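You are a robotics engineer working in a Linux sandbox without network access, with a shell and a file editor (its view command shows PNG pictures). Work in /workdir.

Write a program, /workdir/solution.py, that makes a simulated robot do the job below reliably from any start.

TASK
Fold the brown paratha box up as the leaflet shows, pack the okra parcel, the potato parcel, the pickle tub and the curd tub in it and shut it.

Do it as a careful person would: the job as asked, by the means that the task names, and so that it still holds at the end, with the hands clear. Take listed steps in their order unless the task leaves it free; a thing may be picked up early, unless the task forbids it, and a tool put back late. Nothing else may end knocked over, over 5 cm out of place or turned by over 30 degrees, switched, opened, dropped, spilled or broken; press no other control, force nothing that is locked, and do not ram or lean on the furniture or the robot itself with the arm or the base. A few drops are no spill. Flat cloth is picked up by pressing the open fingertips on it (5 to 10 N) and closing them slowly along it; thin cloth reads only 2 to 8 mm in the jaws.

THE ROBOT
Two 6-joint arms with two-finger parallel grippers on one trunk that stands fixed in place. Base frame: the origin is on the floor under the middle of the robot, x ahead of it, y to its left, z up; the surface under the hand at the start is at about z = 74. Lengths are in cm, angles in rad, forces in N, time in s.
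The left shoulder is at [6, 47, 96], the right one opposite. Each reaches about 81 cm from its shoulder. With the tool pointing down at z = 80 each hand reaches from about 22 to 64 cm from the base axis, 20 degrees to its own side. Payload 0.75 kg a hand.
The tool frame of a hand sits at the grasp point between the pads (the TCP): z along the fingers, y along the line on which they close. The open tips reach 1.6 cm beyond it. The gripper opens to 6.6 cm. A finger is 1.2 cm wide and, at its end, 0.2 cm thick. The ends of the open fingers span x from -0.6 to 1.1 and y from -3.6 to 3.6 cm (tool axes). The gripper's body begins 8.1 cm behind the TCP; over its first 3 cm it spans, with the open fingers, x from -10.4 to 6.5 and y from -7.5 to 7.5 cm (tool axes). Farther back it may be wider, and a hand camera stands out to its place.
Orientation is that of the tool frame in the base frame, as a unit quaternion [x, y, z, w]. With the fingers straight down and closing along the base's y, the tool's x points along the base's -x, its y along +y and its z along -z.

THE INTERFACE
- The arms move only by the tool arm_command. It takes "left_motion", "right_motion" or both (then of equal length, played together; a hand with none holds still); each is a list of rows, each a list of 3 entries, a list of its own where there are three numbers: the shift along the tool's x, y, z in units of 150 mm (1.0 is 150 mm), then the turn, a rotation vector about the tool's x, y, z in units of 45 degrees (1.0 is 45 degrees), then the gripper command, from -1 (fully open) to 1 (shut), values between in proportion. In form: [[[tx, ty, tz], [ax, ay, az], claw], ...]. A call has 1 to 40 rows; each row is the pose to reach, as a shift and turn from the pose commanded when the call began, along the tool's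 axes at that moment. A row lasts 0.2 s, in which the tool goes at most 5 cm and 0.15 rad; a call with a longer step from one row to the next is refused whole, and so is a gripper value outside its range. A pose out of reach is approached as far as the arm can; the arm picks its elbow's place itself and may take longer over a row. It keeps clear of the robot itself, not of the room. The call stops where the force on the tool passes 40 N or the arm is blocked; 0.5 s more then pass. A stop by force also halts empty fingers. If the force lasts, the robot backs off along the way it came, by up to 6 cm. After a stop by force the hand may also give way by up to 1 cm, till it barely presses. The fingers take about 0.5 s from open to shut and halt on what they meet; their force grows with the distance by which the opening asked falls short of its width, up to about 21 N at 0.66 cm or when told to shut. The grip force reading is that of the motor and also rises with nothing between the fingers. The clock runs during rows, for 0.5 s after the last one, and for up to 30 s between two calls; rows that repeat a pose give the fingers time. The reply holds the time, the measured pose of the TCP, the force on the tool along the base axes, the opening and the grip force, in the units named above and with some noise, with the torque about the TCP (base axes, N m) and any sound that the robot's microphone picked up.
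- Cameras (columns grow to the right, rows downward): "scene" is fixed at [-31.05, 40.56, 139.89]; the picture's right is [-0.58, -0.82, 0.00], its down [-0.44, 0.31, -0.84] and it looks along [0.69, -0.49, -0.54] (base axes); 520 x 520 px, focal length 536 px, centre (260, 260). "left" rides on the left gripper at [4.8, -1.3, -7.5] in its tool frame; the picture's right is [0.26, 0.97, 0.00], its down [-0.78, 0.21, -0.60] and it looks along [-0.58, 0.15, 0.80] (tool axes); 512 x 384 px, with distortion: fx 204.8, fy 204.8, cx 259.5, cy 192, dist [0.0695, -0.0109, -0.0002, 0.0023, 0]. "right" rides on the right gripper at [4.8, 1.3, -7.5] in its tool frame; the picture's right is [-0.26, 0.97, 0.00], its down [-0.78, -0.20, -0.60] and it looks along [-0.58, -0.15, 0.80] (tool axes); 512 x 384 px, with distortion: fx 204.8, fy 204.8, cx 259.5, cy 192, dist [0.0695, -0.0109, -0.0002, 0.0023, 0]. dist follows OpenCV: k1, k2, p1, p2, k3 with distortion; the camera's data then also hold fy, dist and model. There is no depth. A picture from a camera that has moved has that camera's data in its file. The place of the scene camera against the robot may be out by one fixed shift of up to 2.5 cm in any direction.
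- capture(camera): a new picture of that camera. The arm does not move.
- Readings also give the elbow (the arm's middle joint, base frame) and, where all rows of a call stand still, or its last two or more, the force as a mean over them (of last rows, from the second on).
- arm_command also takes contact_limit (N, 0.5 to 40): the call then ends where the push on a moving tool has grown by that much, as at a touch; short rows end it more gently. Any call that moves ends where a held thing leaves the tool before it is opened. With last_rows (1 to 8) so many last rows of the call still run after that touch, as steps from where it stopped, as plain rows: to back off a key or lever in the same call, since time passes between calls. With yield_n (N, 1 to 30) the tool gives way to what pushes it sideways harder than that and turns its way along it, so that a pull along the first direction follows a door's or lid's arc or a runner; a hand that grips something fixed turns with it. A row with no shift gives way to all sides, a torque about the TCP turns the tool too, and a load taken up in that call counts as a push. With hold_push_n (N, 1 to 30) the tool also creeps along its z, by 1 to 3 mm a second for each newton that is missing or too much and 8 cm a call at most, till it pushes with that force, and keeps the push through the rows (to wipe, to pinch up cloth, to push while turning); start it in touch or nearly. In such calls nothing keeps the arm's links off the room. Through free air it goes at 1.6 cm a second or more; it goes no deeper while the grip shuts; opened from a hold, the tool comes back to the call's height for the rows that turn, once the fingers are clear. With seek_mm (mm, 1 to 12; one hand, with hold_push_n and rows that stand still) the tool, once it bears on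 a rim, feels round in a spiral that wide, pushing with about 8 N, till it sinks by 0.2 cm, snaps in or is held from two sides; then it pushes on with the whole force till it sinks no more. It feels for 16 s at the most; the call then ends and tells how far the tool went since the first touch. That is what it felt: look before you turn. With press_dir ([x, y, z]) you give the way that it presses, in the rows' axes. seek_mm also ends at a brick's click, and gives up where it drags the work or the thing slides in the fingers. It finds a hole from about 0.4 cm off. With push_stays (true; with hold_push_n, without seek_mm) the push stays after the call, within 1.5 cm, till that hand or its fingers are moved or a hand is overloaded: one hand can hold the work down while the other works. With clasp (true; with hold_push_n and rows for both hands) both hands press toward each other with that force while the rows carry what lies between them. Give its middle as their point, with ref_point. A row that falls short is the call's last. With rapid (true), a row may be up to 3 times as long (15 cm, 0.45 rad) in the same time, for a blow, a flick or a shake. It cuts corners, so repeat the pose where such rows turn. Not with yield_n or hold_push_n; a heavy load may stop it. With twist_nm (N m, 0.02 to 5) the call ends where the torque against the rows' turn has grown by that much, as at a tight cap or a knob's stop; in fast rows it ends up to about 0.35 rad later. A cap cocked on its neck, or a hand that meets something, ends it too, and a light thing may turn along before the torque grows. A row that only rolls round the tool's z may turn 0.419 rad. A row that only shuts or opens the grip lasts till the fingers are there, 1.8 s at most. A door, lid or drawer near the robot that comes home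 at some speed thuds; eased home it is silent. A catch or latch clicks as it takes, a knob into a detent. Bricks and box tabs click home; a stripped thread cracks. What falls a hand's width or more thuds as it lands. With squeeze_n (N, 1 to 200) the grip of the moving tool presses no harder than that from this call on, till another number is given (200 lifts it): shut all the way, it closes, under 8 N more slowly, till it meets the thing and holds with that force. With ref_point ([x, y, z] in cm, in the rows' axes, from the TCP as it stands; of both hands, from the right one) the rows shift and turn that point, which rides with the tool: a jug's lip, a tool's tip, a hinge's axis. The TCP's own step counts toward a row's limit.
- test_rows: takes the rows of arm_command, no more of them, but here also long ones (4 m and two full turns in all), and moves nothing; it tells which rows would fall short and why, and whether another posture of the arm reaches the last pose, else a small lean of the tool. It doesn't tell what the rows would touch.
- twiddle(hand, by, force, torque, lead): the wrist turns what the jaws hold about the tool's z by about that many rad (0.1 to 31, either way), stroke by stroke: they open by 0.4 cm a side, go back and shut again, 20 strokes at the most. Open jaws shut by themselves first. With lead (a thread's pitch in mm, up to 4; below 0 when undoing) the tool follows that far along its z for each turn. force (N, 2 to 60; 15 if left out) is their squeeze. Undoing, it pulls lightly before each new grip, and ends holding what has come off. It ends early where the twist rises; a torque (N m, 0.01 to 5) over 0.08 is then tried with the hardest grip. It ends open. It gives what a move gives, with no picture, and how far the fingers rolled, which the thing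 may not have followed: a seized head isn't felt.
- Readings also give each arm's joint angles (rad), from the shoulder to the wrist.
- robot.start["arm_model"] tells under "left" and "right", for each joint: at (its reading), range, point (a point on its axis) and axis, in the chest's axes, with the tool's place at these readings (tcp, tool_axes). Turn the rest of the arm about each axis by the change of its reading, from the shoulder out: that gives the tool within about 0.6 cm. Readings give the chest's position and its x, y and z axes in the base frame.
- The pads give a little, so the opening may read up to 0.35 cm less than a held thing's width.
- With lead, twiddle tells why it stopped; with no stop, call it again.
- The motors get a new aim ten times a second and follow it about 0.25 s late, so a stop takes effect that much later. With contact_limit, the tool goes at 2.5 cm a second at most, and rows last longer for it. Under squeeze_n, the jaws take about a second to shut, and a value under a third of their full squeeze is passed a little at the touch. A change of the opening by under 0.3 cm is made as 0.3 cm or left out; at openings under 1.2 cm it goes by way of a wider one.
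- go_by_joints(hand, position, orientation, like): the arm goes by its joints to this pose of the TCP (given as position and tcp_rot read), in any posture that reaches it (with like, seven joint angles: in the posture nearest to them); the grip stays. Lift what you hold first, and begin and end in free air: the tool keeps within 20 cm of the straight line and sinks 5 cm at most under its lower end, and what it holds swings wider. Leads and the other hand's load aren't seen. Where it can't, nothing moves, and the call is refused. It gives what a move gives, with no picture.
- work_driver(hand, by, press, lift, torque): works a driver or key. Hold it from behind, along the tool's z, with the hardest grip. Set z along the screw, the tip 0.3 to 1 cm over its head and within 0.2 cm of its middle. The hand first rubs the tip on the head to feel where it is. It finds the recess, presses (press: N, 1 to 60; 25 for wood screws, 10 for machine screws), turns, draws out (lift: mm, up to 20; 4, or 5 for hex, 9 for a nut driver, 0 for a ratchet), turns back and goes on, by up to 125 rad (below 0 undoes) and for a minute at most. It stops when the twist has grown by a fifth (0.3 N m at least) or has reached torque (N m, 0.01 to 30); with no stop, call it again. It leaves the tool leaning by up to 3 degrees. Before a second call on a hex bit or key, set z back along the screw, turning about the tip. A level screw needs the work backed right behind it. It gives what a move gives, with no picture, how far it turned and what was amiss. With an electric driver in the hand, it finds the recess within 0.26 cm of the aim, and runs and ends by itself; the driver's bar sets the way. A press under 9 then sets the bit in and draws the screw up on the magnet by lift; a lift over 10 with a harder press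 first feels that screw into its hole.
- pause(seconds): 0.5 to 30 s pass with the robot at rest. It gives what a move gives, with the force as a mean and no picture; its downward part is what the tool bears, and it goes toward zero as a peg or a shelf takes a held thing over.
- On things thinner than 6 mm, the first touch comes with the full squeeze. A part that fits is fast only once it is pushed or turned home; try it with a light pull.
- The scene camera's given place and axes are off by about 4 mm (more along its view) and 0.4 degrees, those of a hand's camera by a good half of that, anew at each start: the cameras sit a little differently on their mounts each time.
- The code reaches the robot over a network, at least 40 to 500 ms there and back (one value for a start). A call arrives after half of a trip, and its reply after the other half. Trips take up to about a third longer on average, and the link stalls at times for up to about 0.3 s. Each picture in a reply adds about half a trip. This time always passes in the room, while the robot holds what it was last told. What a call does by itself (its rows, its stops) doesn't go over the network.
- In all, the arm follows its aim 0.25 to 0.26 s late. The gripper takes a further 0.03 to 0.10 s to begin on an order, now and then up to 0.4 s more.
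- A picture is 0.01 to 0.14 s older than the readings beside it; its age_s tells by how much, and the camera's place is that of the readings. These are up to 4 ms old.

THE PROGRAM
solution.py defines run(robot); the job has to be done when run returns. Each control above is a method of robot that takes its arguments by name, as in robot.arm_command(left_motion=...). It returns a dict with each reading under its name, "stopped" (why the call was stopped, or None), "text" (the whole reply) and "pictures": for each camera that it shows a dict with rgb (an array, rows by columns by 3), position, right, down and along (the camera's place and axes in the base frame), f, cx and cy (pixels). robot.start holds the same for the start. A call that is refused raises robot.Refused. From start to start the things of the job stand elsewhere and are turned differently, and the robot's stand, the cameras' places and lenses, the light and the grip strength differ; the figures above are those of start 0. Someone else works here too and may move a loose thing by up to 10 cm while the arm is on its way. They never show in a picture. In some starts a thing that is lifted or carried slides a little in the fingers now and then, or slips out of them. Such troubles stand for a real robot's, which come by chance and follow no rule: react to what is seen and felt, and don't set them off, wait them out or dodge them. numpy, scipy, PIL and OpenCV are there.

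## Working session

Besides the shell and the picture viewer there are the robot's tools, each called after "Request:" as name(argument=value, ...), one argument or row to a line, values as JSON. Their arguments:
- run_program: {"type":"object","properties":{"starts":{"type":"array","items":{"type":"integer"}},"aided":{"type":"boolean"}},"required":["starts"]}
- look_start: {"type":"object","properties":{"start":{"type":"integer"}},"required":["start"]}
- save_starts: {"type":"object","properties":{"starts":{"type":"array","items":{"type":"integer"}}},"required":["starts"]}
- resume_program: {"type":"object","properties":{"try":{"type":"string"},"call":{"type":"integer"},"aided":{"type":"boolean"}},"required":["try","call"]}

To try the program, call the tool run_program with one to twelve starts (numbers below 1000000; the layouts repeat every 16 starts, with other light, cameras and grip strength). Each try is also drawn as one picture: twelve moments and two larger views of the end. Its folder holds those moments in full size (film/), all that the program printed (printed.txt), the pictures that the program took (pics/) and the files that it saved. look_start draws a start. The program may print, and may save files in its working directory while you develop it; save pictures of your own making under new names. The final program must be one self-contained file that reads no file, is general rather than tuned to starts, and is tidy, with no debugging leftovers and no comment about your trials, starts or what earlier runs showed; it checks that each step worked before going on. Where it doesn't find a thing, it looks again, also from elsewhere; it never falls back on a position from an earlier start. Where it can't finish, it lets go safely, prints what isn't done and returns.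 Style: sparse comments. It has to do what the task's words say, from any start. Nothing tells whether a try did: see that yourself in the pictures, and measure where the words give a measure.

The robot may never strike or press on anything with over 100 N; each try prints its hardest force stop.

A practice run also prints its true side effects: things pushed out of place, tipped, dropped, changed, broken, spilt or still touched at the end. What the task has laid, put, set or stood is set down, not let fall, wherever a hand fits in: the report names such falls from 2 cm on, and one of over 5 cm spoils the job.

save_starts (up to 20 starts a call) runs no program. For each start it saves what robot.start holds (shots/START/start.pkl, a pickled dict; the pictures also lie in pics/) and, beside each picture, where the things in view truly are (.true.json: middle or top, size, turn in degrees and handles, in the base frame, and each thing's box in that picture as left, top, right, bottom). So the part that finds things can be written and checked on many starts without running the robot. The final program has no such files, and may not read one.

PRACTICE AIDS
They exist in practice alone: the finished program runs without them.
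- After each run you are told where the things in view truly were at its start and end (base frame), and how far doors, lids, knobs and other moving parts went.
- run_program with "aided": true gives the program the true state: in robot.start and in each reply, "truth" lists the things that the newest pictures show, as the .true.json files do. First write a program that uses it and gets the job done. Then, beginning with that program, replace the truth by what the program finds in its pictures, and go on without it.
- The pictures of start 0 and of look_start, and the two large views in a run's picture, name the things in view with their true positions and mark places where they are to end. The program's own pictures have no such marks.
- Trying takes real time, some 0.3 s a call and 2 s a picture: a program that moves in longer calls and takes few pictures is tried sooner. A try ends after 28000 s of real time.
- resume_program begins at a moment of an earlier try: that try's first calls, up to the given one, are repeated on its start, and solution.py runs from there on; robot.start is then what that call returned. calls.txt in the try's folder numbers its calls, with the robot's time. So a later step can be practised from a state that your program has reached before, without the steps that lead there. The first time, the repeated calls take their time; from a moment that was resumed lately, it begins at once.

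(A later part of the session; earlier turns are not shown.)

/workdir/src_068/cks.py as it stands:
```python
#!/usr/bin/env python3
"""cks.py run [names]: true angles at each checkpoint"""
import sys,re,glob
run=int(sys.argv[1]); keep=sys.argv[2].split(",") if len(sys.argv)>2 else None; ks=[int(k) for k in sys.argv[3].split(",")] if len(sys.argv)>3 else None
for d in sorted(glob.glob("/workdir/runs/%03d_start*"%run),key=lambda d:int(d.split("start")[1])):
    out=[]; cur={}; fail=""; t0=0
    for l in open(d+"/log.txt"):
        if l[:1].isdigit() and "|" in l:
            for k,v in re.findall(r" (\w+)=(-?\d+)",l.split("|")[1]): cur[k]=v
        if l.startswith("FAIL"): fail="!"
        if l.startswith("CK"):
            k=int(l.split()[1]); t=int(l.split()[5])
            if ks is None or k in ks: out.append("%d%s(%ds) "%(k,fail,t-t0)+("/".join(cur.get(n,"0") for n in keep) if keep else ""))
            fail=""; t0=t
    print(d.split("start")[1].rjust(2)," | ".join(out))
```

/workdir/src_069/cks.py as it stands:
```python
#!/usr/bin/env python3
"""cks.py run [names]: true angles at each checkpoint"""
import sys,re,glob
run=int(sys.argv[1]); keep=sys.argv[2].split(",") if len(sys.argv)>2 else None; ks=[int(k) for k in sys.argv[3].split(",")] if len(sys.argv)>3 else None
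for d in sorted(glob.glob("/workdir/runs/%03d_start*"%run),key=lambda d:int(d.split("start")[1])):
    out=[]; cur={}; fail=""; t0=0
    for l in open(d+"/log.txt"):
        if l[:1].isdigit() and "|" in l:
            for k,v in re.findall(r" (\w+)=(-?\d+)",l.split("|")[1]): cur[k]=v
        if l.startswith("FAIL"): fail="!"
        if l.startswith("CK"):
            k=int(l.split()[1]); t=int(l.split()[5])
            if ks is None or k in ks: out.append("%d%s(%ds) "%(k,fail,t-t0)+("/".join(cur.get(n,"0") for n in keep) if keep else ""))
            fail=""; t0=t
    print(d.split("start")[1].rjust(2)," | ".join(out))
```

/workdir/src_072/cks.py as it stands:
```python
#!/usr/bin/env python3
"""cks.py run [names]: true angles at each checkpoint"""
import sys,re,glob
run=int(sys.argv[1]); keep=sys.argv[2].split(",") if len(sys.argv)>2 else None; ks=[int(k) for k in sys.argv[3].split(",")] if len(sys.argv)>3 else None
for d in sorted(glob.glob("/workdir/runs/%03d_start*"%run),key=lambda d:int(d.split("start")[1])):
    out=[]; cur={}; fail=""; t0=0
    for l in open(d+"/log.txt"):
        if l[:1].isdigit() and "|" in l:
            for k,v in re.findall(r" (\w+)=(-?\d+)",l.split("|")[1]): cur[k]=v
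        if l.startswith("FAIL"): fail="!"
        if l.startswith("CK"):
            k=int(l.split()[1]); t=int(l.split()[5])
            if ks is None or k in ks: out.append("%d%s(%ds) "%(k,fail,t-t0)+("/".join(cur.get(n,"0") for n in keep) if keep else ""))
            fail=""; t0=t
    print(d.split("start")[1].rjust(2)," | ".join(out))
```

```bash
cd /workdir/src; cat rig.py; cat pack.py
```

```text
class Trouble(Exception):
    """A step of the job did not work."""


class Rig:
    """Moves the hands along paths given as true poses in the base frame."""

    LEVER = np.array([45.0, 45.0, 35.0, 15.0, 25.0, 8.0])

    def __init__(self, robot):
        self.robot = robot
        self.reading, self.clicks, self.adrift = robot.start, 0, set(HANDS)
        self.arms = {hand: Arm(hand, robot.start) for hand in HANDS}
        self.opening = {hand: self.gap(hand) for hand in HANDS}
        self.aim, self.target, self.lead, self.load, self.sag = {}, {}, {}, {}, {}
        for hand in HANDS:
            self.give_up(hand)
            p, R = self.aim[hand]
            if np.linalg.norm(rotvec(R.T @ DOWN)) < 0.05:
                self.aim[hand] = p + 0.7 * UP, DOWN

    def give_up(self, hand):
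        """The robot has dropped its aim and holds the hand where it is."""
        self.aim[hand], self.target[hand] = self.read_pose(hand), self.joints(hand)
        self.lead[hand] = -self.arms[hand].droop(self.target[hand])[0]
        self.load[hand], self.sag[hand] = np.zeros((2, 6))

    def joints(self, hand):
        return np.array(self.reading[hand + "_joint angles"])[Arm.USED]

    def read_pose(self, hand):
        return np.array(self.reading[hand + "_position"]), self.arms[hand].forward(self.joints(hand))[1]

    def pose(self, hand):
        return self.arms[hand].corrected(self.joints(hand), *self.read_pose(hand))

    def goal(self, hand):
        return self.arms[hand].true_pose(self.target[hand])

    def gap(self, hand):
        return self.reading[hand + "_finger_gap"]

    def squeeze(self, hand):
        return self.reading[hand + "_finger_force"]

    def force(self, hand):
        return np.array(self.reading[hand + "_ft_force"])

    def look(self, camera):
        picture = dict(self.robot.capture(camera=camera)["pictures"][camera])
        picture["camera"] = camera
        if camera in HANDS:
            picture["joints"], picture["gap"] = self.joints(camera), self.gap(camera)
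        return picture

    def last(self, hand, rows):
        return rows[-1] if rows else (self.target[hand], self.opening[hand], self.load[hand])

    def rows(self, hand, ways, step=3.5, turn=0.09, push=None, at=(0.4, 0, 1.55), after=()):
        """Joint angles, openings and loads, row by row, through (position, orientation[, opening]) waypoints."""
        arm, (q, gap, load), out = self.arms[hand], self.last(hand, after), list(after)
        p, R = arm.true_pose(q)
        for number, way in enumerate(ways):
            p1, R1 = np.asarray(way[0], float), way[1]
            gap1 = way[2] if len(way) > 2 else gap
            w = rotvec(R.T @ R1)
            n = max(1, math.ceil(max(np.linalg.norm(p1 - p) / step, np.linalg.norm(w) / turn) - 1e-6))
            for k in range(1, n + 1):
                q = arm.joints_for(p + (p1 - p) * k / n, R @ rot(w * k / n), q)[0]
                wanted = np.zeros(6) if push is None else arm.give(q, push, np.asarray(at, float))
                load = load + (wanted - load) / (1 if number else n - k + 1)
                out.append((q, gap + (gap1 - gap) * k / n, load))
            p, R, gap = p1, R1, gap1
        return out

    def play(self, hand, rows, carrying=False, **options):
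        """Sends rows, led a little to make up for the joints' friction; tells if they all ran."""
        arm, stuck = self.arms[hand], None
        while rows:
            (p0, R0), motion, passed = self.aim[hand], [], []
            p, R = p0, R0
            for number, (q, gap, load) in enumerate(rows):
                weight, friction = arm.droop(q)
                lead = np.clip(self.lead[hand] + 6 * (q - self.target[hand]), -friction, friction)
                p1, R1 = arm.forward(q + weight + load + lead + self.sag[hand])
                w = rotvec(R.T @ R1)
                n = 1 + int(max(np.linalg.norm(p1 - p) / 4.9, np.linalg.norm(w) / 0.145))
                if len(motion) + n > 40:
                    break
                claw = 1.0 if gap <= 0 else float(np.clip((3.3 - gap) / 3.39, -1, 1))
                for s in np.arange(1, n + 1) / n:
                    motion.append([(R0.T @ (p + s * (p1 - p) - p0) / 15).tolist(),
                                   (rotvec(R0.T @ R @ rot(s * w)) * 4 / math.pi).tolist(), claw])
                    passed.append(number + 1)
                p, R = self.aim[hand] = p1, R1
                self.target[hand], self.opening[hand], self.load[hand], self.lead[hand] = q, gap, load, lead
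            self.reading = self.robot.arm_command(**{hand + "_motion": motion}, **options)
            self.clicks += "".join(re.findall(r"heard:.*", self.reading["text"])).count("click")
            stop = re.search(r"stopped in row (\d+)(.*held thing left)?", self.reading["text"])
            if stop or hand + " hand out of reach" in self.reading["text"]:
                self.adrift = set(HANDS)
            if stop and self.load[partner(hand)].any():
                self.aim[partner(hand)] = self.read_pose(partner(hand))
            if stop:
                rows = rows[passed[min(int(stop[1]), len(passed)) - 1] - 1:]
                self.opening[hand] = rows[0][1]
            if stop and stop[2] and not carrying:
                self.aim[hand] = self.read_pose(hand)
                rows, stuck = rows[len(rows) == stuck:], len(rows)
            elif self.reading["stopped"] or hand + " hand out of reach" in self.reading["text"]:
                self.give_up(hand)
                return False
            else:
                rows = rows[passed[-1]:]
        return True

    def move(self, hand, *ways, step=3.5, turn=0.09, push=None, at=(0.4, 0, 1.55), **options):
        return self.play(hand, self.rows(hand, ways, step, turn, push, at), **options)

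    def grip(self, hand, gap, **options):
        return self.play(hand, [(self.target[hand], gap, self.load[hand])] * 3, **options)

    def go(self, hand, *ways, within=0.15, **options):
        """A move through free air that works off what friction and sag leave between the hand and its target."""
        if not self.move(hand, *ways, **options):
            return False
        sag = self.sag[hand]
        for attempt in range(5):
            p, R = self.pose(hand)
            off = np.linalg.norm(p - ways[-1][0]) + 8 * np.linalg.norm(rotvec(R.T @ ways[-1][1]))
            if attempt == 4 and off > 0.9:
                self.sag[hand] = sag
            if attempt == 4 or off < 2 * within:
                break
            lack = self.target[hand] - self.joints(hand)
            lack = np.clip(lack, -0.03, 0.03) * (np.abs(lack) > 0.4 * within / self.LEVER)
            full = 0.85 * np.sign(lack) * self.arms[hand].droop(self.target[hand])[1]
            led = self.lead[hand] * full >= 0.8 * full ** 2
            self.lead[hand] = np.where(led, self.lead[hand], full)
            self.sag[hand] = np.clip(self.sag[hand] + led * lack, -0.035, 0.035)
            if not self.play(hand, [(self.target[hand], self.opening[hand], self.load[hand])]):
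                return False
        return True

    def joint_rows(self, hand, p, R, gap, after=()):
        """A way through free air by the joints, which keeps the wrist from winding up; never lower than its ends."""
        arm, q0, rows = self.arms[hand], self.last(hand, after)[0], list(after)
        q1 = arm.joints_for(np.asarray(p, float), R)[0]
        poses = [arm.forward(q0 + s * (q1 - q0)) for s in np.linspace(0, 1, 21)]
        n = math.ceil(20 * max(max(np.linalg.norm(b[0] - a[0]) / 4.2, np.linalg.norm(rotvec(a[1].T @ b[1])) / 0.12)
                               for a, b in zip(poses, poses[1:])) + 1e-6)
        low = min(poses[0][0][2], poses[-1][0][2])
        near = min(arm.off_trunk(*poses[0]), arm.off_trunk(*poses[-1]), 1)
        for k in range(1, n + 1):
            q = q0 + k / n * (q1 - q0)
            p, R = arm.forward(q)
            aside = np.maximum(vec(near - arm.off_trunk(p, R), 0, low - p[2]), 0)
            rows.append((arm.inverse(p + aside, R, q)[0], gap, np.zeros(6)))
        return rows

    def fly(self, hand, p, R, gap=FULL_GAP, over=0.0, **options):
        """Rises to the height `over`, travels and comes down again."""
        p0, R0 = self.goal(hand)
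        self.sag[hand] = 0.6 * self.sag[hand]
        rows = self.rows(hand, [(vec(*p0[:2], over), R0)] if p0[2] < over - 0.5 else [])
        rows = self.joint_rows(hand, vec(*p[:2], max(over, p[2])), R, gap, rows)
        arrived = self.play(hand, self.rows(hand, [(p, R)] if p[2] < over else [], after=rows), **options)
        if arrived and not options.get("carrying"):
            self.pin(hand)
        return arrived

    def pin(self, hand):
        """Rows count from the robot's own aim, which a stop shifts; this sets it outright."""
        if hand not in self.adrift or self.load[partner(hand)].any():
            return
        self.sag[hand] = np.zeros(6)
        q = self.target[hand] + self.arms[hand].droop(self.target[hand])[0] + self.lead[hand]
        p, R = self.arms[hand].forward(q)
        try:
            self.reading = self.robot.go_by_joints(hand=hand, position=p.tolist(), orientation=Rotation.from_matrix(R).as_quat().tolist(),
                                                   like=np.insert(q, 2, 0).tolist())
        except self.robot.Refused:
            return
        self.aim[hand] = p, R
        self.adrift.remove(hand)

    def park(self, hand, over=0.0):
        place = vec(30, 38 if hand == "left" else -52, 102)
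        return np.linalg.norm(self.goal(hand)[0] - place) < 2 or self.fly(hand, place, DOWN, over=over)


class Shut(Work):
    """Lifts the lid over from behind, then spans it with the open fingers, which bend its flap in behind the front wall."""

    title, tries = "shut the lid with its flaps inside", 3
    options = [(0,), (12,), (24,), (-12,)]
    shapes = [{}, {"back wall": 90, "lid": 20}]
    SWING = [(25, 10, 16), (45, 14, 14), (65, 16, 11), (80, 18, 9), (90, 20, 8), (90, 35, 9), (90, 50, 12), (90, 62, 14.5)]
    LOOKOUTS = (7, 25, 19), (-10, 24, 22)
    LOOSE, SPRUNG = {"back wall": (0, 96), "lid": (15, 99), "lid flap": (0, 99)}, (25, 38)

    @staticmethod
    def hinge(card, skew):
        return Crease(card, (0, -9.95), (0, -1), 1, skew)

    @staticmethod
    def spanning(k, lid, lean, gap, off=0.15):
        return k.pose(1, *on_lid(90, lid, 14.52, off), lean, gap)

    def tucking(self, k, lid, flap):
        along, down = vec(4.8, 0.2) + 3.2 * polar(flap)
        return self.spanning(k, lid, math.degrees(math.atan2(down, along)) + lid - 90, math.hypot(along, down))

    def lifting(self, k, wall, lid, flap):
        """The way of the shut fingers down behind the lid, in under it and up with it."""
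        swing = [station for station in self.SWING if sum(station[:2]) > min(wall + lid + 5, 135)]
        under, end = on_lid(wall, lid, swing[0][2], 3), on_lid(wall, lid, 19.22)
        if wall + lid < 30:
            under = vec(21, np.clip(end[1] - 1.2, 0.5, 1.5))
        behind = max(under[0], end[0], end[0] + 4.5 * polar(wall + lid + flap)[0]) + 2.2
        entry = [k.pose(0, *place, -50, 0) for place in ((behind, max(16, under[1])), (behind, max(2.5, under[1])), under)]
        return entry, [k.pose(1, *on_lid(w, l, d, 0.15), -50 + 0.6 * max(0, w + l - 125), 0) for w, l, d in swing]

    def poses(self, card, skew):
        k, slid = self.hinge(card, skew), self.hinge(card.posed(card.place + card.towards(0, 3)), skew)
        entry, swing = self.lifting(k, 18, 0, 60)
        look = Crease(card, (-5, -4), (0, -1), 1).pose(0, 0, 18, 0, 0)
        ways = [look] + entry + swing[::2] + [self.spanning(slid, 62, -34, FULL_GAP), self.tucking(slid, 81, 100), self.spanning(slid, 90, 0, 3)]
        return [("right", p, R) for p, R, _ in ways]

    def observe(self, lowest, *guesses):
        """Has the left hand look at the lid from two places in front of the box; tells if it was made out."""
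        card, shop, was = self.card, self.shop, self.card.state
        for wall, lid in guesses:
            card.state = was.copy()
            card["back wall"], card["lid"] = wall, lid
            shop.touched(dict(self.LOOSE, **{"back wall": (lowest, 96)}))
            for place in self.LOOKOUTS:
                shop.fly("left", *shop.vantage("left", card.at(0, 3, 3), card.at(*place)))
                share = shop.track("left")
            if share > 0.5:
                break
        self.rig.park("left", shop.over)
        return share > 0.5

    def done(self):
        return self.card["back wall"] + self.card["lid"] > 173 and self.card["lid flap"] > 60

    def do(self, skew):
        card, shop = self.card, self.shop
        k = self.hinge(card, skew)
        entry, swing = self.lifting(k, card["back wall"], card["lid"], card["lid flap"])
        shop.fly("right", *entry[0])
        self.go(*entry[1:], squeeze_n=200, within=0.3)
        try:
            self.move(*swing, step=1.5)
            self.move(*(self.spanning(k, 62, -34, gap) for gap in (0, 3, FULL_GAP)))
            card.state[:2] += card.towards(0, 2)[:2]
            if not self.observe(84, (90, 52)):
                raise Balked
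            self.tuck(self.hinge(card, skew))
        except Balked:
            card["back wall"], card["lid"] = self.SPRUNG
            shop.touched(self.LOOSE)
            raise

    def tuck(self, k):
        self.go(*(self.spanning(k, lid, lean, FULL_GAP) for lid, lean in ((62, -34), (66, -10), (70, 5))), step=0.8)
        for stations in (((70, 75), (70, 90), (70, 105), (70, 113)), ((75, 113), (80, 113)), ((81, 100),)):
            self.move(*(self.tucking(k, *station) for station in stations), step=0.3)
        self.move(*(self.spanning(k, *station) for station in ((82, 12, 5.6), (82, -8, 5.6), (85, -5, 3), (90, 0, 3))), step=0.6)
        self.move(*[self.spanning(k, 90, 0, 3)] * 2, push=-8 * UP)
        self.card["lid flap"] = 86
        self.move(self.spanning(k, 90, 0, 3, 2), step=1)
        self.move(self.spanning(k, 90, 0, 3, 14))

    def check(self, option):
        return self.observe(0, (90, 90), self.SPRUNG) and self.done()


Carry = collections.namedtuple("Carry", "item hand grasp source target")


class Pack(Shut):
    """Carries the things into the box; what one hand cannot bring there is first set down between the hands."""

    title, shapes = "pack the box", [{}, {"back wall": 90}]
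    GRASPS = list(itertools.product((0, 12, 24, -12), (0, 5, -5)))
    HAULS = list(itertools.product((0, 12, -12), (10, 13, 16, 19, 22, -10, -13, -16, -19, -22)))
    SPOTS = np.mgrid[24:53:2.0, -22:23:2.0].reshape(2, -1).T
    SEARCH = [(45, 14), (42, -6), (42, 32), (58, 8), (36, -26), (30, 10)]

    def __init__(self, shop, items):
        super().__init__(shop)
        self.items, self.overview, self.misses = items, None, collections.Counter()

    def liking(self, places):
        return np.minimum(-31 - places[:, 1], 0) / 4

    def slot(self, item, card):
        x, y, heading = item.slot
        return vec(*card.at(x, y, 0.2), card.heading + math.radians(heading))

    def poses(self, card, skew):
        return super().poses(card, skew) + [("right", *self.hold(self.slot(item, card), skew, 0)) for item in self.items[:2]]

    def packed(self, item):
        if item.place is None:
            return False
        off = item.place - self.slot(item, self.card)
        return np.abs(off[:2] @ rot_z(self.card.heading)[:2, :2]).max() < 1.1 and (isinstance(item, Tub) or abs(math.sin(off[3])) < 0.2)

    def check(self, option):
        return all(map(self.packed, self.items))

    @staticmethod
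    def hold(places, skew, tilt):
        """The pose of a hand that holds a thing at this place, with the fingers leaning sideways and along their closing line."""
        R = rot_z(places[..., 3] - math.pi / 2) @ rot_about(0, math.radians(tilt)) @ DOWN @ rot_y(math.radians(skew))
        return places[..., :3] + (1.1 + 0.012 * abs(tilt)) * UP - R @ vec(0.3, 0, 1.55), R

    def in_box(self, points):
        """How far points lie inside the walls of the box."""
        return 9.45 - np.abs((points[..., :2] - self.card.centre[:2]) @ rot_z(self.card.heading)[:2, :2]).max(-1)

    def free(self, item, points):
        """How far points are from the other things and the walls of the box."""
        others = [other.apart(points) for other in self.items if other is not item and other.place is not None]
        return np.minimum.reduce(others + [np.abs(self.in_box(points))])

    def spare(self, hand, places, grasp):
        p, R = self.hold(places, *grasp)
        return np.minimum(self.rig.arms[hand].slack(p, R), self.rig.arms[hand].slack(p + 7 * UP, R))

    def ease(self, hand, item, places):
        """For each grasp and place: the merit of the best way round to hold the thing, and the place turned that way."""
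        turned = places[:, None] + item.TURNS[:, None] * (0, 0, 0, 1)
        tips = np.array([(x * (item.WIDTH / 2 + 0.7), y * 0.7, 0) for x in (1, -1) for y in (1, -1)])
        room = self.free(item, turned[..., None, :3] + tips @ rot_z(-turned[..., 3])).min(-1) + 0.5
        merit = []
        for skew, tilt in self.GRASPS:
            slack = np.minimum(self.spare(hand, turned, (skew, tilt)), np.minimum(room, 1))
            spin = np.abs(self.rig.arms[hand].joints_for(*self.hold(turned, skew, tilt))[0][..., 5])
            cost = 0.1 * spin + abs(skew) / 120 + abs(tilt) / 6 + 0.25 * self.misses[item, hand, (skew, tilt)]
            merit.append(slack - 1 + 4 * np.minimum(slack - 0.2, 0) - cost)
        return np.max(merit, -1), turned[np.arange(len(places)), np.argmax(merit, -1)]

    def leg(self, hand, item, sources, targets):
        """The merits of carries from a place to places, or from places to a place, and a function that gives one of them."""
        (take, sources), (put, targets) = self.ease(hand, item, sources), self.ease(hand, item, targets)
        merit, grasp = (take + put).max(0), (take + put).argmax(0)
        return merit, lambda k: Carry(item, hand, self.GRASPS[grasp[k]], *(ends[grasp[k], k % ends.shape[1]] for ends in (sources, targets)))

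    def spots(self, item):
        """Places on the bare table where a thing can be set down."""
        headings = np.radians(np.arange(0, 180, 30) if isinstance(item, Parcel) else [0])
        places = np.array([(x, y, TABLE, heading) for x, y in self.SPOTS for heading in headings])
        points, room, view = item.outline(places, 1.5, 0.7), self.shop.room, self.overview
        pixels = view.project(points)
        covered = (view.sample(view.clear, pixels) - view.sample(view.bare, pixels)).mean(1)
        slack = np.minimum.reduce([room.clearance(points), points[..., 0].min(1) - room.edge, self.free(item, points).min(1) - 1,
                                   -2 - self.in_box(points).max(1), 2 - 6 * covered])
        return places[slack > 0], np.minimum(slack[slack > 0], 1.5) / 2

    def carry(self, item, aside=False):
        """The next carry of a thing on its way into the box; with `aside`, one that ends on the table."""
        here, slot = item.place[None], self.slot(item, self.card)[None]
        merit, carry = max((self.leg(hand, item, here, slot) for hand in HANDS), key=lambda leg: leg[0][0])
        best, way = -np.inf if aside else merit[0], carry(0)
        spots, liking = self.spots(item) if best < -2 else ([], [])
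        if len(spots):
            onward = np.maximum(*(self.leg(hand, item, spots, slot)[0] for hand in HANDS)) + liking - 1
            for hand in HANDS:
                merit, carry = self.leg(hand, item, here, spots)
                if (merit + onward).max() > best:
                    best, way = (merit + onward).max(), carry((merit + onward).argmax())
        if best < -25:
            raise Trouble("the hands do not reach the " + item.name)
        return way

    def haul(self, item):
        """For a thing that only leaning fingers reach: a slide along their closing line, till they can stand upright."""
        ways = []
        for hand, turn, (skew, tilt) in itertools.product(HANDS, item.TURNS, self.HAULS):
            source = item.place + (0, 0, 0, turn)
            targets = source - np.sign(tilt) * np.arange(1.5, 12, 0.25)[:, None] * vec(*polar(math.degrees(source[3])), 0, 0)
            near, slack = self.spare(hand, targets, (skew, 0)) > 0.6, self.spare(hand, source, (skew, tilt))
            if near.any() and slack > -0.2:
                cost = abs(tilt) / 10 + abs(skew) / 120 + near.argmax() / 40 + 0.25 * self.misses[item, hand, (skew, tilt)]
                ways.append((cost - 3 * min(slack, 0.2), Carry(item, hand, (skew, tilt), source, targets[near.argmax()])))
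        if not ways:
            raise Trouble("the hands do not reach the " + item.name)
        return min(ways, key=lambda way: way[0])[1]

    def route(self, item):
        """What to move next for the sake of a thing: the thing itself, or another that bars its way."""
        turned = item.place + item.TURNS[:, None] * (0, 0, 0, 1)
        if max(self.spare(hand, turned, grasp).max() for hand in HANDS for grasp in self.GRASPS) > 0:
            return self.carry(item)
        way = self.haul(item)
        track = item.outline(np.linspace(way.source, way.target, 6), 0.6, 0)
        barring = [other for other in self.items if other is not item and other.place is not None and other.apart(track).min() < 0]
        return self.carry(barring[0], aside=True) if barring else way

    def foot(self, point):
        return TABLE + (0.2 if self.in_box(point) > 0 else 0.4 if self.shop.room.clearance(point[None] * (1, 1, 0) + TABLE * UP) < -1 else 0)

    def sight(self, item, view, near, reach):
        """Looks for a thing round a place, but not where another one has shown more plainly; tells if it is there."""
        score, place = item.spot(view, vec(*near[:2], self.foot(near[:3])), reach)
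        if score > 0.55:
            score, place = item.spot(view, vec(*place[:2], self.foot(place[:3])), 0.5)
        rivals = [other.score for other in self.items if other is not item and other.place is not None and other.apart(place) < 1.5]
        if score <= max(rivals + [0.55]):
            return False
        item.score, item.place = score, place
        return True

    def find(self, item):
        """Looks for a thing round where it was last seen, then all over the table."""
        shop = self.shop
        for x, y in ([] if item.place is None else [item.place[:2]]) + self.SEARCH + [self.card.centre[:2]]:
            hand, target = HANDS[int(y < -12)], vec(x, y, TABLE + 2)
            self.rig.park(partner(hand), shop.over)
            shop.fly(hand, *shop.vantage(hand, target, target + (-10, 5 if hand == "left" else -5, 22)))
            self.overview = shop.eyes.view(hand)
            found = [other for other in self.items if (other is item or not self.packed(other)) and self.sight(other, self.overview, target, 27)]
            if item in found:
                return
        raise Trouble("the %s was not found" % item.name)

    def fetch(self, item, hand, grasp, source, target):
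        """Hovers over a thing, and moves it if it is where the hand expects it."""
        rig, shop = self.rig, self.shop
        (p, R), gap = self.hold(source, *grasp), 6.2 - 0.035 * abs(grasp[1])
        rig.park(partner(hand), shop.over)
        shop.fly(hand, p + 8 * UP, R, gap)
        seen = self.sight(item, shop.eyes.view(hand), source, 12)
        turn = wrap(2 * (item.place[3] - source[3])) / 2 if isinstance(item, Parcel) else 0
        if seen and (np.linalg.norm(item.place[:2] - source[:2]) > 1.3 or abs(turn) > 0.15):
            return
        self.misses[item, hand, grasp] += 1
        if not seen:
            return self.find(item)
        source = vec(*item.place[:3], source[3] + turn)
        p, R = self.hold(source, *grasp)
        self.go((p + 3 * UP, R), hand=hand)
        self.move((p, R), hand=hand, step=1.0)
        if rig.pose(hand)[0][2] > p[2] + 0.7:
            raise Balked
        rig.grip(hand, 0, squeeze_n=5)
        rig.grip(hand, 0)
        if grasp in self.HAULS:
            stations = zip(np.linspace(source, target, 7)[1:], np.linspace(grasp[1], 0, 7)[1:])
            arrived = rig.go(hand, *(self.hold(place, grasp[0], tilt) for place, tilt in stations), step=0.6, within=0.3)
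        elif not (arrived := self.bring(hand, item, *self.hold(target, *grasp))):
            self.bring(hand, item, p, R)
        p, R = rig.goal(hand)
        rig.grip(hand, min(rig.gap(hand) + 1.0, FULL_GAP))
        self.move((p + 3 * UP, R), (p + 8 * UP, R, gap), hand=hand)
        item.place = target if arrived else vec(*p[:2], *item.place[2:])
        view = shop.eyes.view(hand)
        self.recheck(view)
        if not (arrived and self.sight(item, view, target, 6)):
            self.find(item)

    def recheck(self, view):
        """Follows the box if a picture plainly shows it elsewhere."""
        card = self.card.posed()
        seen = len(card.outline_in(view, card.state)[0]) > 120 and card.track([view], {}) > 0.7
        if seen and np.abs((card.place - self.card.place) * (1, 1, 12)).max() > 1:
            self.card.state[[0, 1, 5]] = card.place

    def holds(self, hand, item):
        return item.WIDTH - 0.9 < self.rig.gap(hand) < item.WIDTH + 0.7

    def bring(self, hand, item, p, R):
        """Lifts the held thing no higher than need be and sets it down at a pose; tells if nothing went amiss."""
        rig = self.rig
        p0, R0 = rig.goal(hand)
        height = p[2] + (7.5 if self.in_box(np.linspace(p0, p, 12)).max() > -8 else 4.9)
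        return (self.holds(hand, item) and rig.go(hand, (vec(*p0[:2], height), R0), within=0.3, carrying=True)
                and self.holds(hand, item) and rig.fly(hand, p + 4 * UP, R, 0, height, carrying=True)
                and rig.go(hand, (p + 3.1 * UP, R), carrying=True) and self.holds(hand, item)
                and rig.move(hand, (p + 0.05 * UP, R), step=0.8, carrying=True))

    def do(self, skew):
        for item in self.items:
            for _ in range(12):
                if item.place is None:
                    self.find(item)
                if self.packed(item):
                    break
                way = self.route(item)
                try:
                    self.fetch(*way)
                except Balked:
                    self.shop.withdraw(1.2)
                    self.find(way.item)
            else:
                raise Trouble("could not pack the " + item.name)
```

```bash
cd /workdir/src; cat k4.py k1.py; cat smoke_probe.py; ./cks.py 072
```

```text
import sys,glob,json,collections,numpy as np
P=[]
for run in sys.argv[1].split(","):
  for f in sorted(glob.glob("/workdir/runs/%03d_start*/picks.txt"%int(run))):
    st=f.split("start")[1].split("/")[0]
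    for l in open(f):
        r=json.loads(l); r["st"]=st; r["sh"]="".join(w[0] for w in r["flap"].split()); P.append(r)
def tab(title,key,rows,ok=lambda r:r["r2"]>3):
    c=collections.defaultdict(list)
    for r in rows: c[key(r)].append(ok(r))
    print(title,"  ".join("%s: %d/%d"%(k,sum(v),len(v)) for k,v in sorted(c.items())))
def show(r):
    print(r["st"],r["call"],r["sh"],"sk%d H%g N%d P%d S%d"%(r["skew"],r["H"],r["N"],r["P"],r["S"]),"r %.1f %.1f %.1f"%(r["r0"],r["r1"],r["r2"]),"x0 %.2f h0 %.2f d %.2f n%d"%(r["x0"],r["h0"],r["trace"][-1][1]-r["trace"][-1][0],len(r["trace"])-1),
      " | ".join("g%.2f/%.1f x%.2f h%.2f xi%.2f F%.0f,%.0f"%tuple(c) for c in r["closes"]),"|| %.2f/%.1f xi%.2f"%(r["g2"],r["sq2"],r["xi"]))
if __name__=="__main__":
  for rows in ([r for r in P if r["sh"] in("rs","rlw")],[r for r in P if r["sh"] not in("rs","rlw")]):
    print(len(rows))
    for k in ("sh","st","H","N","P","S","skew"): tab(k,lambda r:r[k],rows)
    tab("closes",lambda r:len(r["closes"]),rows); tab("r0",lambda r:round(r["r0"]*3)/3//.1/10,rows)
    tab("h",lambda r:round(r["closes"][-1][3]/.025)*25/1000,rows); tab("sq",lambda r:int(r["closes"][-1][1]/2)*2,rows); tab("x",lambda r:round(r["closes"][-1][2]/.15)*15/100,rows)
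    tab("Fz",lambda r:round(r["closes"][-1][6]/4)*4,rows); tab("Fo",lambda r:round(r["closes"][-1][5]/3)*3,rows); tab("sq2",lambda r:int(r["sq2"]),rows)
import sys,glob,json,collections,numpy as np
run=int(sys.argv[1]); D=[];P=[]
for f in sorted(glob.glob("/workdir/runs/%03d_start*/picks.txt"%run)):
    st=f.split("start")[1].split("/")[0]
    for l in open(f):
        r=json.loads(l); r["st"]=st; r["sh"]="".join(w[0] for w in r["flap"].split())
        if r["kind"]=="down": D.append(r); r["picks"]=[]
        else: P.append(r); D[-1]["picks"].append(r); r["down"]=D[-1]
def tab(title,key,rows,ok=lambda r:r["r2"]>3):
    c=collections.defaultdict(list)
    for r in rows: c[key(r)].append(ok(r))
    print(title,"  ".join("%s: %d/%d"%(k,sum(v),len(v)) for k,v in sorted(c.items())))
if __name__=="__main__":
    print(len(D),len(P))
    tab("down contact",lambda r:r["sh"],D,lambda r:len(r["picks"])>0)
    rows=[r for r in P if abs(r["r0"])<0.8]; print(len(rows))
    for k in ("sh","cycle","N","P","S1","S2","d","slow","skew"): tab(k,lambda r:r[k],rows)
    tab("h1",lambda r:round(r["h1"]/.03)*3/100,rows); tab("sq1",lambda r:int(r["sq1"]/3)*3,rows); tab("g1-gc",lambda r:round((r["g1"]-r["gc"])/.2)*2/10,rows)
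    tab("F1out",lambda r:round(r["F1"][0]/3)*3,rows); tab("F1z",lambda r:round(r["F1"][1]/4)*4,rows)
"""smoke_probe.py probe.py : runs a probe's run() on the command-following bot"""
import sys
src = open("t11.py").read().split("for i in map(int")[0]
exec(src)
import random, types
_ac = Bot.arm_command
def ac(s, **kw):
    t = s.r["time"]; r = _ac(s, **kw); r["time"] = t + 0.5 + 0.2 * len(kw.get("left_motion") or kw["right_motion"]); return r
Bot.arm_command = ac
i = 0; B = Bot(i)
def survey(J):
    room=Room.__new__(Room); room.edge,room.distance,J.eyes.card.state,err=pickle.load(open(f'/tmp/room{i}.pkl','rb'))
    for h in HANDS: J.rig.arms[h].error=err[h]; J.rig.give_up(h)
    J.shop=Shop(J.rig,J.eyes,room)
Job.survey = survey
B.truth = {}
Spy = lambda r: r
log = print
os.chdir("/tmp")
exec(open("/workdir/src/" + sys.argv[1]).read())
run(B); print(B.calls, B.rows, B.pics)
24 1(80s)  | 2!(420s)  | 3!(120s)  | 4(160s)  | 5(38s)  | 6!(368s)  | 7!(526s)  | 8(84s)  | 9(41s)  | 10(228s) 
26 1(70s)  | 2!(430s)  | 3!(116s)  | 4(141s)  | 5(56s)  | 6!(339s)  | 7(500s)  | 8(83s)  | 9(44s)  | 10(228s) 
28 1(66s)  | 2!(432s)  | 3!(114s)  | 4(94s)  | 5(37s)  | 6!(319s)  | 7!(393s)  | 8!(22s)  | 9!(0s)  | 10!(0s)  | 11!(0s) 
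29 1(77s)  | 2(368s)  | 3(117s)  | 4(103s)  | 5(44s)  | 6(94s)  | 7(493s)  | 8(47s)  | 9(63s)  | 10(242s)  | 11(58s) 
30 1(78s)  | 2(280s)  | 3(115s)  | 4(79s)  | 5(40s)  | 6(85s)  | 7!(515s)  | 8(56s)  | 9(39s)  | 10(209s)  | 11(59s) 
31 1(74s)  | 2(264s)  | 3(115s)  | 4(102s)  | 5(38s)  | 6(84s)  | 7!(336s)  | 8(42s)  | 9(60s)  | 10(213s)  | 11(58s) 
32 1(80s)  | 2(272s)  | 3(135s)  | 4(145s)  | 5(45s)  | 6(104s)  | 7(399s)  | 8(43s)  | 9(68s)  | 10(353s)  | 11(64s) 
34 1(81s)  | 2(244s)  | 3(117s)  | 4(148s)  | 5(45s)  | 6(93s)  | 7(420s)  | 8(58s)  | 9(44s)  | 10(156s)  | 11(58s) 
35 1(74s)  | 2!(434s)  | 3(146s)  | 4(152s)  | 5(45s)  | 6(293s)  | 7!(524s)  | 8!(136s)  | 9(58s)  | 10(209s) 
36 1(80s)  | 2!(421s)  | 3!(120s)  | 4(107s)  | 5(45s)  | 6!(310s)  | 7!(527s)  | 8(66s)  | 9(65s)  | 10(341s) 
37 1(98s)  | 2!(423s)  | 3!(131s)  | 4(118s)  | 5(50s)  | 6!(393s)  | 7!(539s)  | 8!(18s)  | 9!(231s) 
38 1(85s)  | 2!(313s)  | 3!(217s)  | 4(108s)  | 5(46s)  | 6!(346s)  | 7!(408s)  | 8!(23s)  | 9!(42s)  | 10!(0s)  | 11!(0s) 
```

```bash
cd /workdir/src; cat ph.py folds.py lg.py; ls /workdir/runs | tail -30; grep -E "PLAN|FAIL|TAKE|BEND|BALK|SEE" /workdir/runs/074_start9*/log.txt | sed -n 12,60p | cut -c1-170
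```

```text
#!/usr/bin/env python3
"""ph.py run starts step(ck number) [regex]: event lines of one step"""
import sys,re,glob
run=int(sys.argv[1]); k=int(sys.argv[3]); pat=sys.argv[4] if len(sys.argv)>4 else "^[A-Z]"
ds=sorted(glob.glob("/workdir/runs/%03d_start*"%run),key=lambda d:int(d.split("start")[1]))
for d in ds:
    s=d.split("start")[1]
    if sys.argv[2]!="all" and s not in sys.argv[2].split(","): continue
    ck=0; print("==",s)
    for l in open(d+"/log.txt"):
        if l.startswith("CK"): ck=int(l.split()[1]); continue
        l=re.sub(r"  +"," ",l.strip()).replace("[ ","[").replace(" ]","]")
        if ck==k and re.search(pat,l):
            if l.startswith("BALK"): l="BALK "+l.split()[1]+" "+" ".join(re.findall(r"line (\d+, in \w+)",l))+" "+(re.findall(r"'\s*((?:self|if|shop|rig)[^']{0,50})",l)+[""])[0]
            if l.startswith("SEE"): l=re.sub(r"share (\S+) \[.*?\] \S+ err",r"\1",l)
            print(l[:int(sys.argv[5]) if len(sys.argv)>5 else 170])
#!/usr/bin/env python3
"""folds.py run starts step: one line per fold stroke"""
import sys,re,glob
run=int(sys.argv[1]); ks=[int(k) for k in sys.argv[3].split(",")]
for d in sorted(glob.glob("/workdir/runs/%03d_start*"%run),key=lambda d:int(d.split("start")[1])):
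    s=d.split("start")[1]
    if sys.argv[2]!="all" and s not in sys.argv[2].split(","): continue
    ck=0; out=[]; cur=None; L=open(d+"/log.txt").read().split("\n")
    for i,l in enumerate(L):
        if l.startswith("CK"): ck=int(l.split()[1])
        if ck not in ks: continue
        if l.startswith("BALK"): out.append("BALK"+l.split()[1])
        m=re.match(r"TAKE (\d+) (.*) rest (\d+) inside (\S+) depth (\S+) skew (\S+)",l)
        if m:
            sh="".join(w[0] for w in m[2].split()); 
            ang=lambda l:float((re.findall(r" %s=(-?\d+)(?: |$)"%sh,l)+["0"])[0])
            r0=ang(L[i-1]); peak=0; to="-"
            for j in range(i+1,len(L)):
                if L[j].startswith("BEND"): to=L[j].split()[-1]
                if L[j][:1].isdigit(): peak=max(peak,ang(L[j])); last=ang(L[j])
                if re.match("SEE|BALK|TAKE|CK",L[j]): break
            out.append("%s@%s[k%s i%s d%s] %s/%.0f>%s/%.0f>%.0f"%(sh,m[1],m[6],m[4],m[5],m[3],r0,to,peak,last))
    print("==",s," | ".join(out))
#!/usr/bin/env python3
"""lg.py run start from to [angles regex]: compact call log in the box frame"""
import sys,re,glob,math,numpy as np
d=glob.glob("/workdir/runs/%03d_start%s"%(int(sys.argv[1]),sys.argv[2]))[0]
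a,b=int(sys.argv[3]),int(sys.argv[4]); keep=sys.argv[5].split(",") if len(sys.argv)>5 else None
num=lambda s:np.array([float(v) for v in re.findall(r"-?\d+\.?\d*(?:e-?\d+)?",s)])
for l in open(d+"/log.txt"):
    l=re.sub(r"  +"," ",l.strip())
    m=re.match(r"(\d+) t([\d.]+) (\w) (\d+) at \[(.*?)\] err \[(.*?)\] \[(.*?)\] F \[(.*?)\] gap (\S+) (\S+) ?(.*?)(?:\| \[(.*?)\] (\S+) ?(.*))?$",l)
    if m:
        n=int(m[1])
        if not a<=n<=b: continue
        c=num(m[12]) if m[12] else np.array([0,0,74]); h=math.radians(float(m[13] or 0)); B=np.array([[math.cos(h),math.sin(h),0],[-math.sin(h),math.cos(h),0],[0,0,1]])
        p=B@(num(m[5])-(c[0],c[1],74)); e=B@num(m[6]); F=B@num(m[8])
        ang=" ".join(w for w in (m[14] or "").split() if keep is None or w.split("=")[0] in keep or "=" not in w)
        ex=re.sub(r"stopped in row (\d+) \(.*?\): the (held|force|push|\w+).*",r"STOP\1:\2",m[11])
        f=lambda v,k:",".join("%.*f"%(k,x) for x in v)
        print(n,m[3]+m[4],f(p,1),"e"+f(e,1),"F"+f(F,0),"g%s/%.0f"%(m[9],float(m[10])),ex[:40],"|",f(c[:2],1),m[13],ang)
    else:
        m=re.match(r"[A-Z]+ (\d+)",l)
        if m and a<=int(m[1])<=b: print(l[:150])
072_start32
072_start34
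072_start35
072_start36
072_start37
072_start38
073_start10
073_start11
073_start12
073_start14
073_start15
073_start2
073_start20
073_start3
073_start4
073_start5
073_start6
073_start9
074_start0
074_start1
074_start2
074_start24
074_start28
074_start3
074_start31
074_start35
074_start4
074_start5
074_start7
074_start9
BALK 115 ['  File "solution.py", line 966, in slide', '    self.move(*ways[:1] * 3, *ways[1:], step=1.0, push=-8 * UP)', '    ~~~~~~~~~^^^^^^^^^^^^^^^^^^^^^^^^^^^^^^^^^^^
PLAN 117 fold the left side here (20, 5) slack -0.3 room 4.2 -> [ 29.   -26.   -13.61] (15, -2)
SEE 121 r1 share 1.00 [ 25.23 -28.99] -14 err [ 0.03 -0.29] -0.6 
BALK 123 ['  File "solution.py", line 966, in slide', '    self.move(*ways[:1] * 3, *ways[1:], step=1.0, push=-8 * UP)', '    ~~~~~~~~~^^^^^^^^^^^^^^^^^^^^^^^^^^^^^^^^^^^
PLAN 125 fold the left side here (20, 5) slack -0.2 room 4.2 -> [ 29.   -26.   -13.57] (15, -2)
SEE 129 r1 share 1.00 [ 25.17 -29.01] -14 err [-0.03 -0.31] -0.6 
BALK 131 ['  File "solution.py", line 966, in slide', '    self.move(*ways[:1] * 3, *ways[1:], step=1.0, push=-8 * UP)', '    ~~~~~~~~~^^^^^^^^^^^^^^^^^^^^^^^^^^^^^^^^^^^
PLAN 133 fold the left side here (20, 5) slack -0.3 room 4.2 -> [ 29.  -26.  -13.6] (15, -2)
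SEE 137 r1 share 1.00 [ 25.17 -29.01] -14 err [-0.03 -0.31] -0.6 
BALK 139 ['  File "solution.py", line 966, in slide', '    self.move(*ways[:1] * 3, *ways[1:], step=1.0, push=-8 * UP)', '    ~~~~~~~~~^^^^^^^^^^^^^^^^^^^^^^^^^^^^^^^^^^^
PLAN 141 fold the left side here (20, 5) slack -0.3 room 4.2 -> [ 29.   -26.   -13.58] (15, -2)
SEE 145 r1 share 1.00 [ 25.21 -29.02] -14 err [ 0.01 -0.32] -0.5 
BALK 147 ['  File "solution.py", line 966, in slide', '    self.move(*ways[:1] * 3, *ways[1:], step=1.0, push=-8 * UP)', '    ~~~~~~~~~^^^^^^^^^^^^^^^^^^^^^^^^^^^^^^^^^^^
PLAN 149 fold the left side here (20, 5) slack -0.3 room 4.2 -> [ 29.   -26.   -13.54] (15, -2)
SEE 153 r1 share 1.00 [ 25.19 -29.03] -13 err [-0.01 -0.33] -0.5 
BALK 155 ['  File "solution.py", line 966, in slide', '    self.move(*ways[:1] * 3, *ways[1:], step=1.0, push=-8 * UP)', '    ~~~~~~~~~^^^^^^^^^^^^^^^^^^^^^^^^^^^^^^^^^^^
PLAN 157 fold the left side here (20, 5) slack -0.3 room 4.2 -> [ 29.   -26.   -13.48] (15, -2)
SEE 161 r1 share 1.00 [ 25.22 -29.03] -14 err [ 0.02 -0.33] -0.5 
BALK 163 ['  File "solution.py", line 966, in slide', '    self.move(*ways[:1] * 3, *ways[1:], step=1.0, push=-8 * UP)', '    ~~~~~~~~~^^^^^^^^^^^^^^^^^^^^^^^^^^^^^^^^^^^
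PLAN 165 fold the left side here (20, 5) slack -0.3 room 4.2 -> [ 29.  -26.  -13.5] (15, -2)
SEE 169 r1 share 1.00 [ 25.22 -29.01] -14 err [ 0.02 -0.31] -0.5 
BALK 171 ['  File "solution.py", line 966, in slide', '    self.move(*ways[:1] * 3, *ways[1:], step=1.0, push=-8 * UP)', '    ~~~~~~~~~^^^^^^^^^^^^^^^^^^^^^^^^^^^^^^^^^^^
PLAN 173 fold the left side here (20, 5) slack -0.3 room 4.2 -> [ 29.   -26.   -13.54] (15, -2)
SEE 177 r1 share 1.00 [ 25.22 -29.07] -14 err [ 0.02 -0.37] -0.5 
BALK 179 ['  File "solution.py", line 966, in slide', '    self.move(*ways[:1] * 3, *ways[1:], step=1.0, push=-8 * UP)', '    ~~~~~~~~~^^^^^^^^^^^^^^^^^^^^^^^^^^^^^^^^^^^
PLAN 181 fold the left side here (20, 5) slack -0.3 room 4.2 -> [ 29.   -26.   -13.51] (15, -2)
SEE 185 r1 share 1.00 [ 25.21 -29.03] -14 err [ 0.01 -0.33] -0.5 
BALK 187 ['  File "solution.py", line 966, in slide', '    self.move(*ways[:1] * 3, *ways[1:], step=1.0, push=-8 * UP)', '    ~~~~~~~~~^^^^^^^^^^^^^^^^^^^^^^^^^^^^^^^^^^^
PLAN 189 fold the left side here (20, 5) slack -0.3 room 4.2 -> [ 29.   -26.   -13.55] (15, -2)
SEE 193 r1 share 1.00 [ 25.22 -29.04] -14 err [ 0.02 -0.34] -0.5 
BALK 195 ['  File "solution.py", line 966, in slide', '    self.move(*ways[:1] * 3, *ways[1:], step=1.0, push=-8 * UP)', '    ~~~~~~~~~^^^^^^^^^^^^^^^^^^^^^^^^^^^^^^^^^^^
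PLAN 197 fold the left side here (20, 5) slack -0.3 room 4.2 -> [ 29.   -26.   -13.52] (15, -2)
SEE 201 r1 share 1.00 [ 25.22 -29.03] -14 err [ 0.02 -0.33] -0.5 
BALK 203 ['  File "solution.py", line 966, in slide', '    self.move(*ways[:1] * 3, *ways[1:], step=1.0, push=-8 * UP)', '    ~~~~~~~~~^^^^^^^^^^^^^^^^^^^^^^^^^^^^^^^^^^^
PLAN 205 fold the left side here (20, 5) slack -0.2 room -8.2 -> [ 35.   -26.   -13.53] (15, -2)
SEE 209 r1 share 1.00 [ 25.22 -29.06] -13 err [ 0.02 -0.36] -0.5 
BALK 211 ['  File "solution.py", line 966, in slide', '    self.move(*ways[:1] * 3, *ways[1:], step=1.0, push=-8 * UP)', '    ~~~~~~~~~^^^^^^^^^^^^^^^^^^^^^^^^^^^^^^^^^^^
PLAN 213 fold the left side here (20, 5) slack -0.3 room -10.1 -> [ 36.  -26.  -13.5] (15, -2)
SEE 217 r1 share 1.00 [ 25.22 -29.02] -14 err [ 0.02 -0.32] -0.5 
BALK 219 ['  File "solution.py", line 966, in slide', '    self.move(*ways[:1] * 3, *ways[1:], step=1.0, push=-8 * UP)', '    ~~~~~~~~~^^^^^^^^^^^^^^^^^^^^^^^^^^^^^^^^^^^
PLAN 221 fold the left side here (20, 5) slack -0.3 room -10.8 -> [ 37.   -35.   -13.53] (15, -2)
SEE 225 r1 share 1.00 [ 25.22 -29.05] -13 err [ 0.02 -0.35] -0.5 
BALK 227 ['  File "solution.py", line 966, in slide', '    self.move(*ways[:1] * 3, *ways[1:], step=1.0, push=-8 * UP)', '    ~~~~~~~~~^^^^^^^^^^^^^^^^^^^^^^^^^^^^^^^^^^^
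PLAN 229 fold the left side here (20, 5) slack -0.3 room -10.8 -> [ 37.  -35.  -13.5] (15, -2)
SEE 233 r1 share 1.00 [ 25.22 -29.04] -14 err [ 0.02 -0.34] -0.5 
BALK 235 ['  File "solution.py", line 966, in slide', '    self.move(*ways[:1] * 3, *ways[1:], step=1.0, push=-8 * UP)', '    ~~~~~~~~~^^^^^^^^^^^^^^^^^^^^^^^^^^^^^^^^^^^
PLAN 237 fold the left side here (20, 5) slack -0.3 room -14.0
SEE 241 r1 share 1.00 [ 25.16 -28.98] -14 err [-0.04 -0.28] -0.5 
TAKE 252 left side rest 0 inside 1.3 depth 0.16 skew 20 first 6.5 0.012
```

```bash
cd /workdir/src; ./folds.py 072 35 1 2>&1 | cut -c1-220 | head -30
```

```text
== 35 ls@64[k20 i1.3 d0.16] 0/0>51/50>21 | ls@84[k20 i1.9 d1.82] 20/18>86/66>31 | ls@108[k20 i2.1 d2.75] 33/30>90/93>45 | ls@131[k20 i2.7 d3.64] 45/45>135/142>78 | ls@159[k10 i4.7 d5.20] 78/80>171/167>96 | rs@186[k0 i1.2
```

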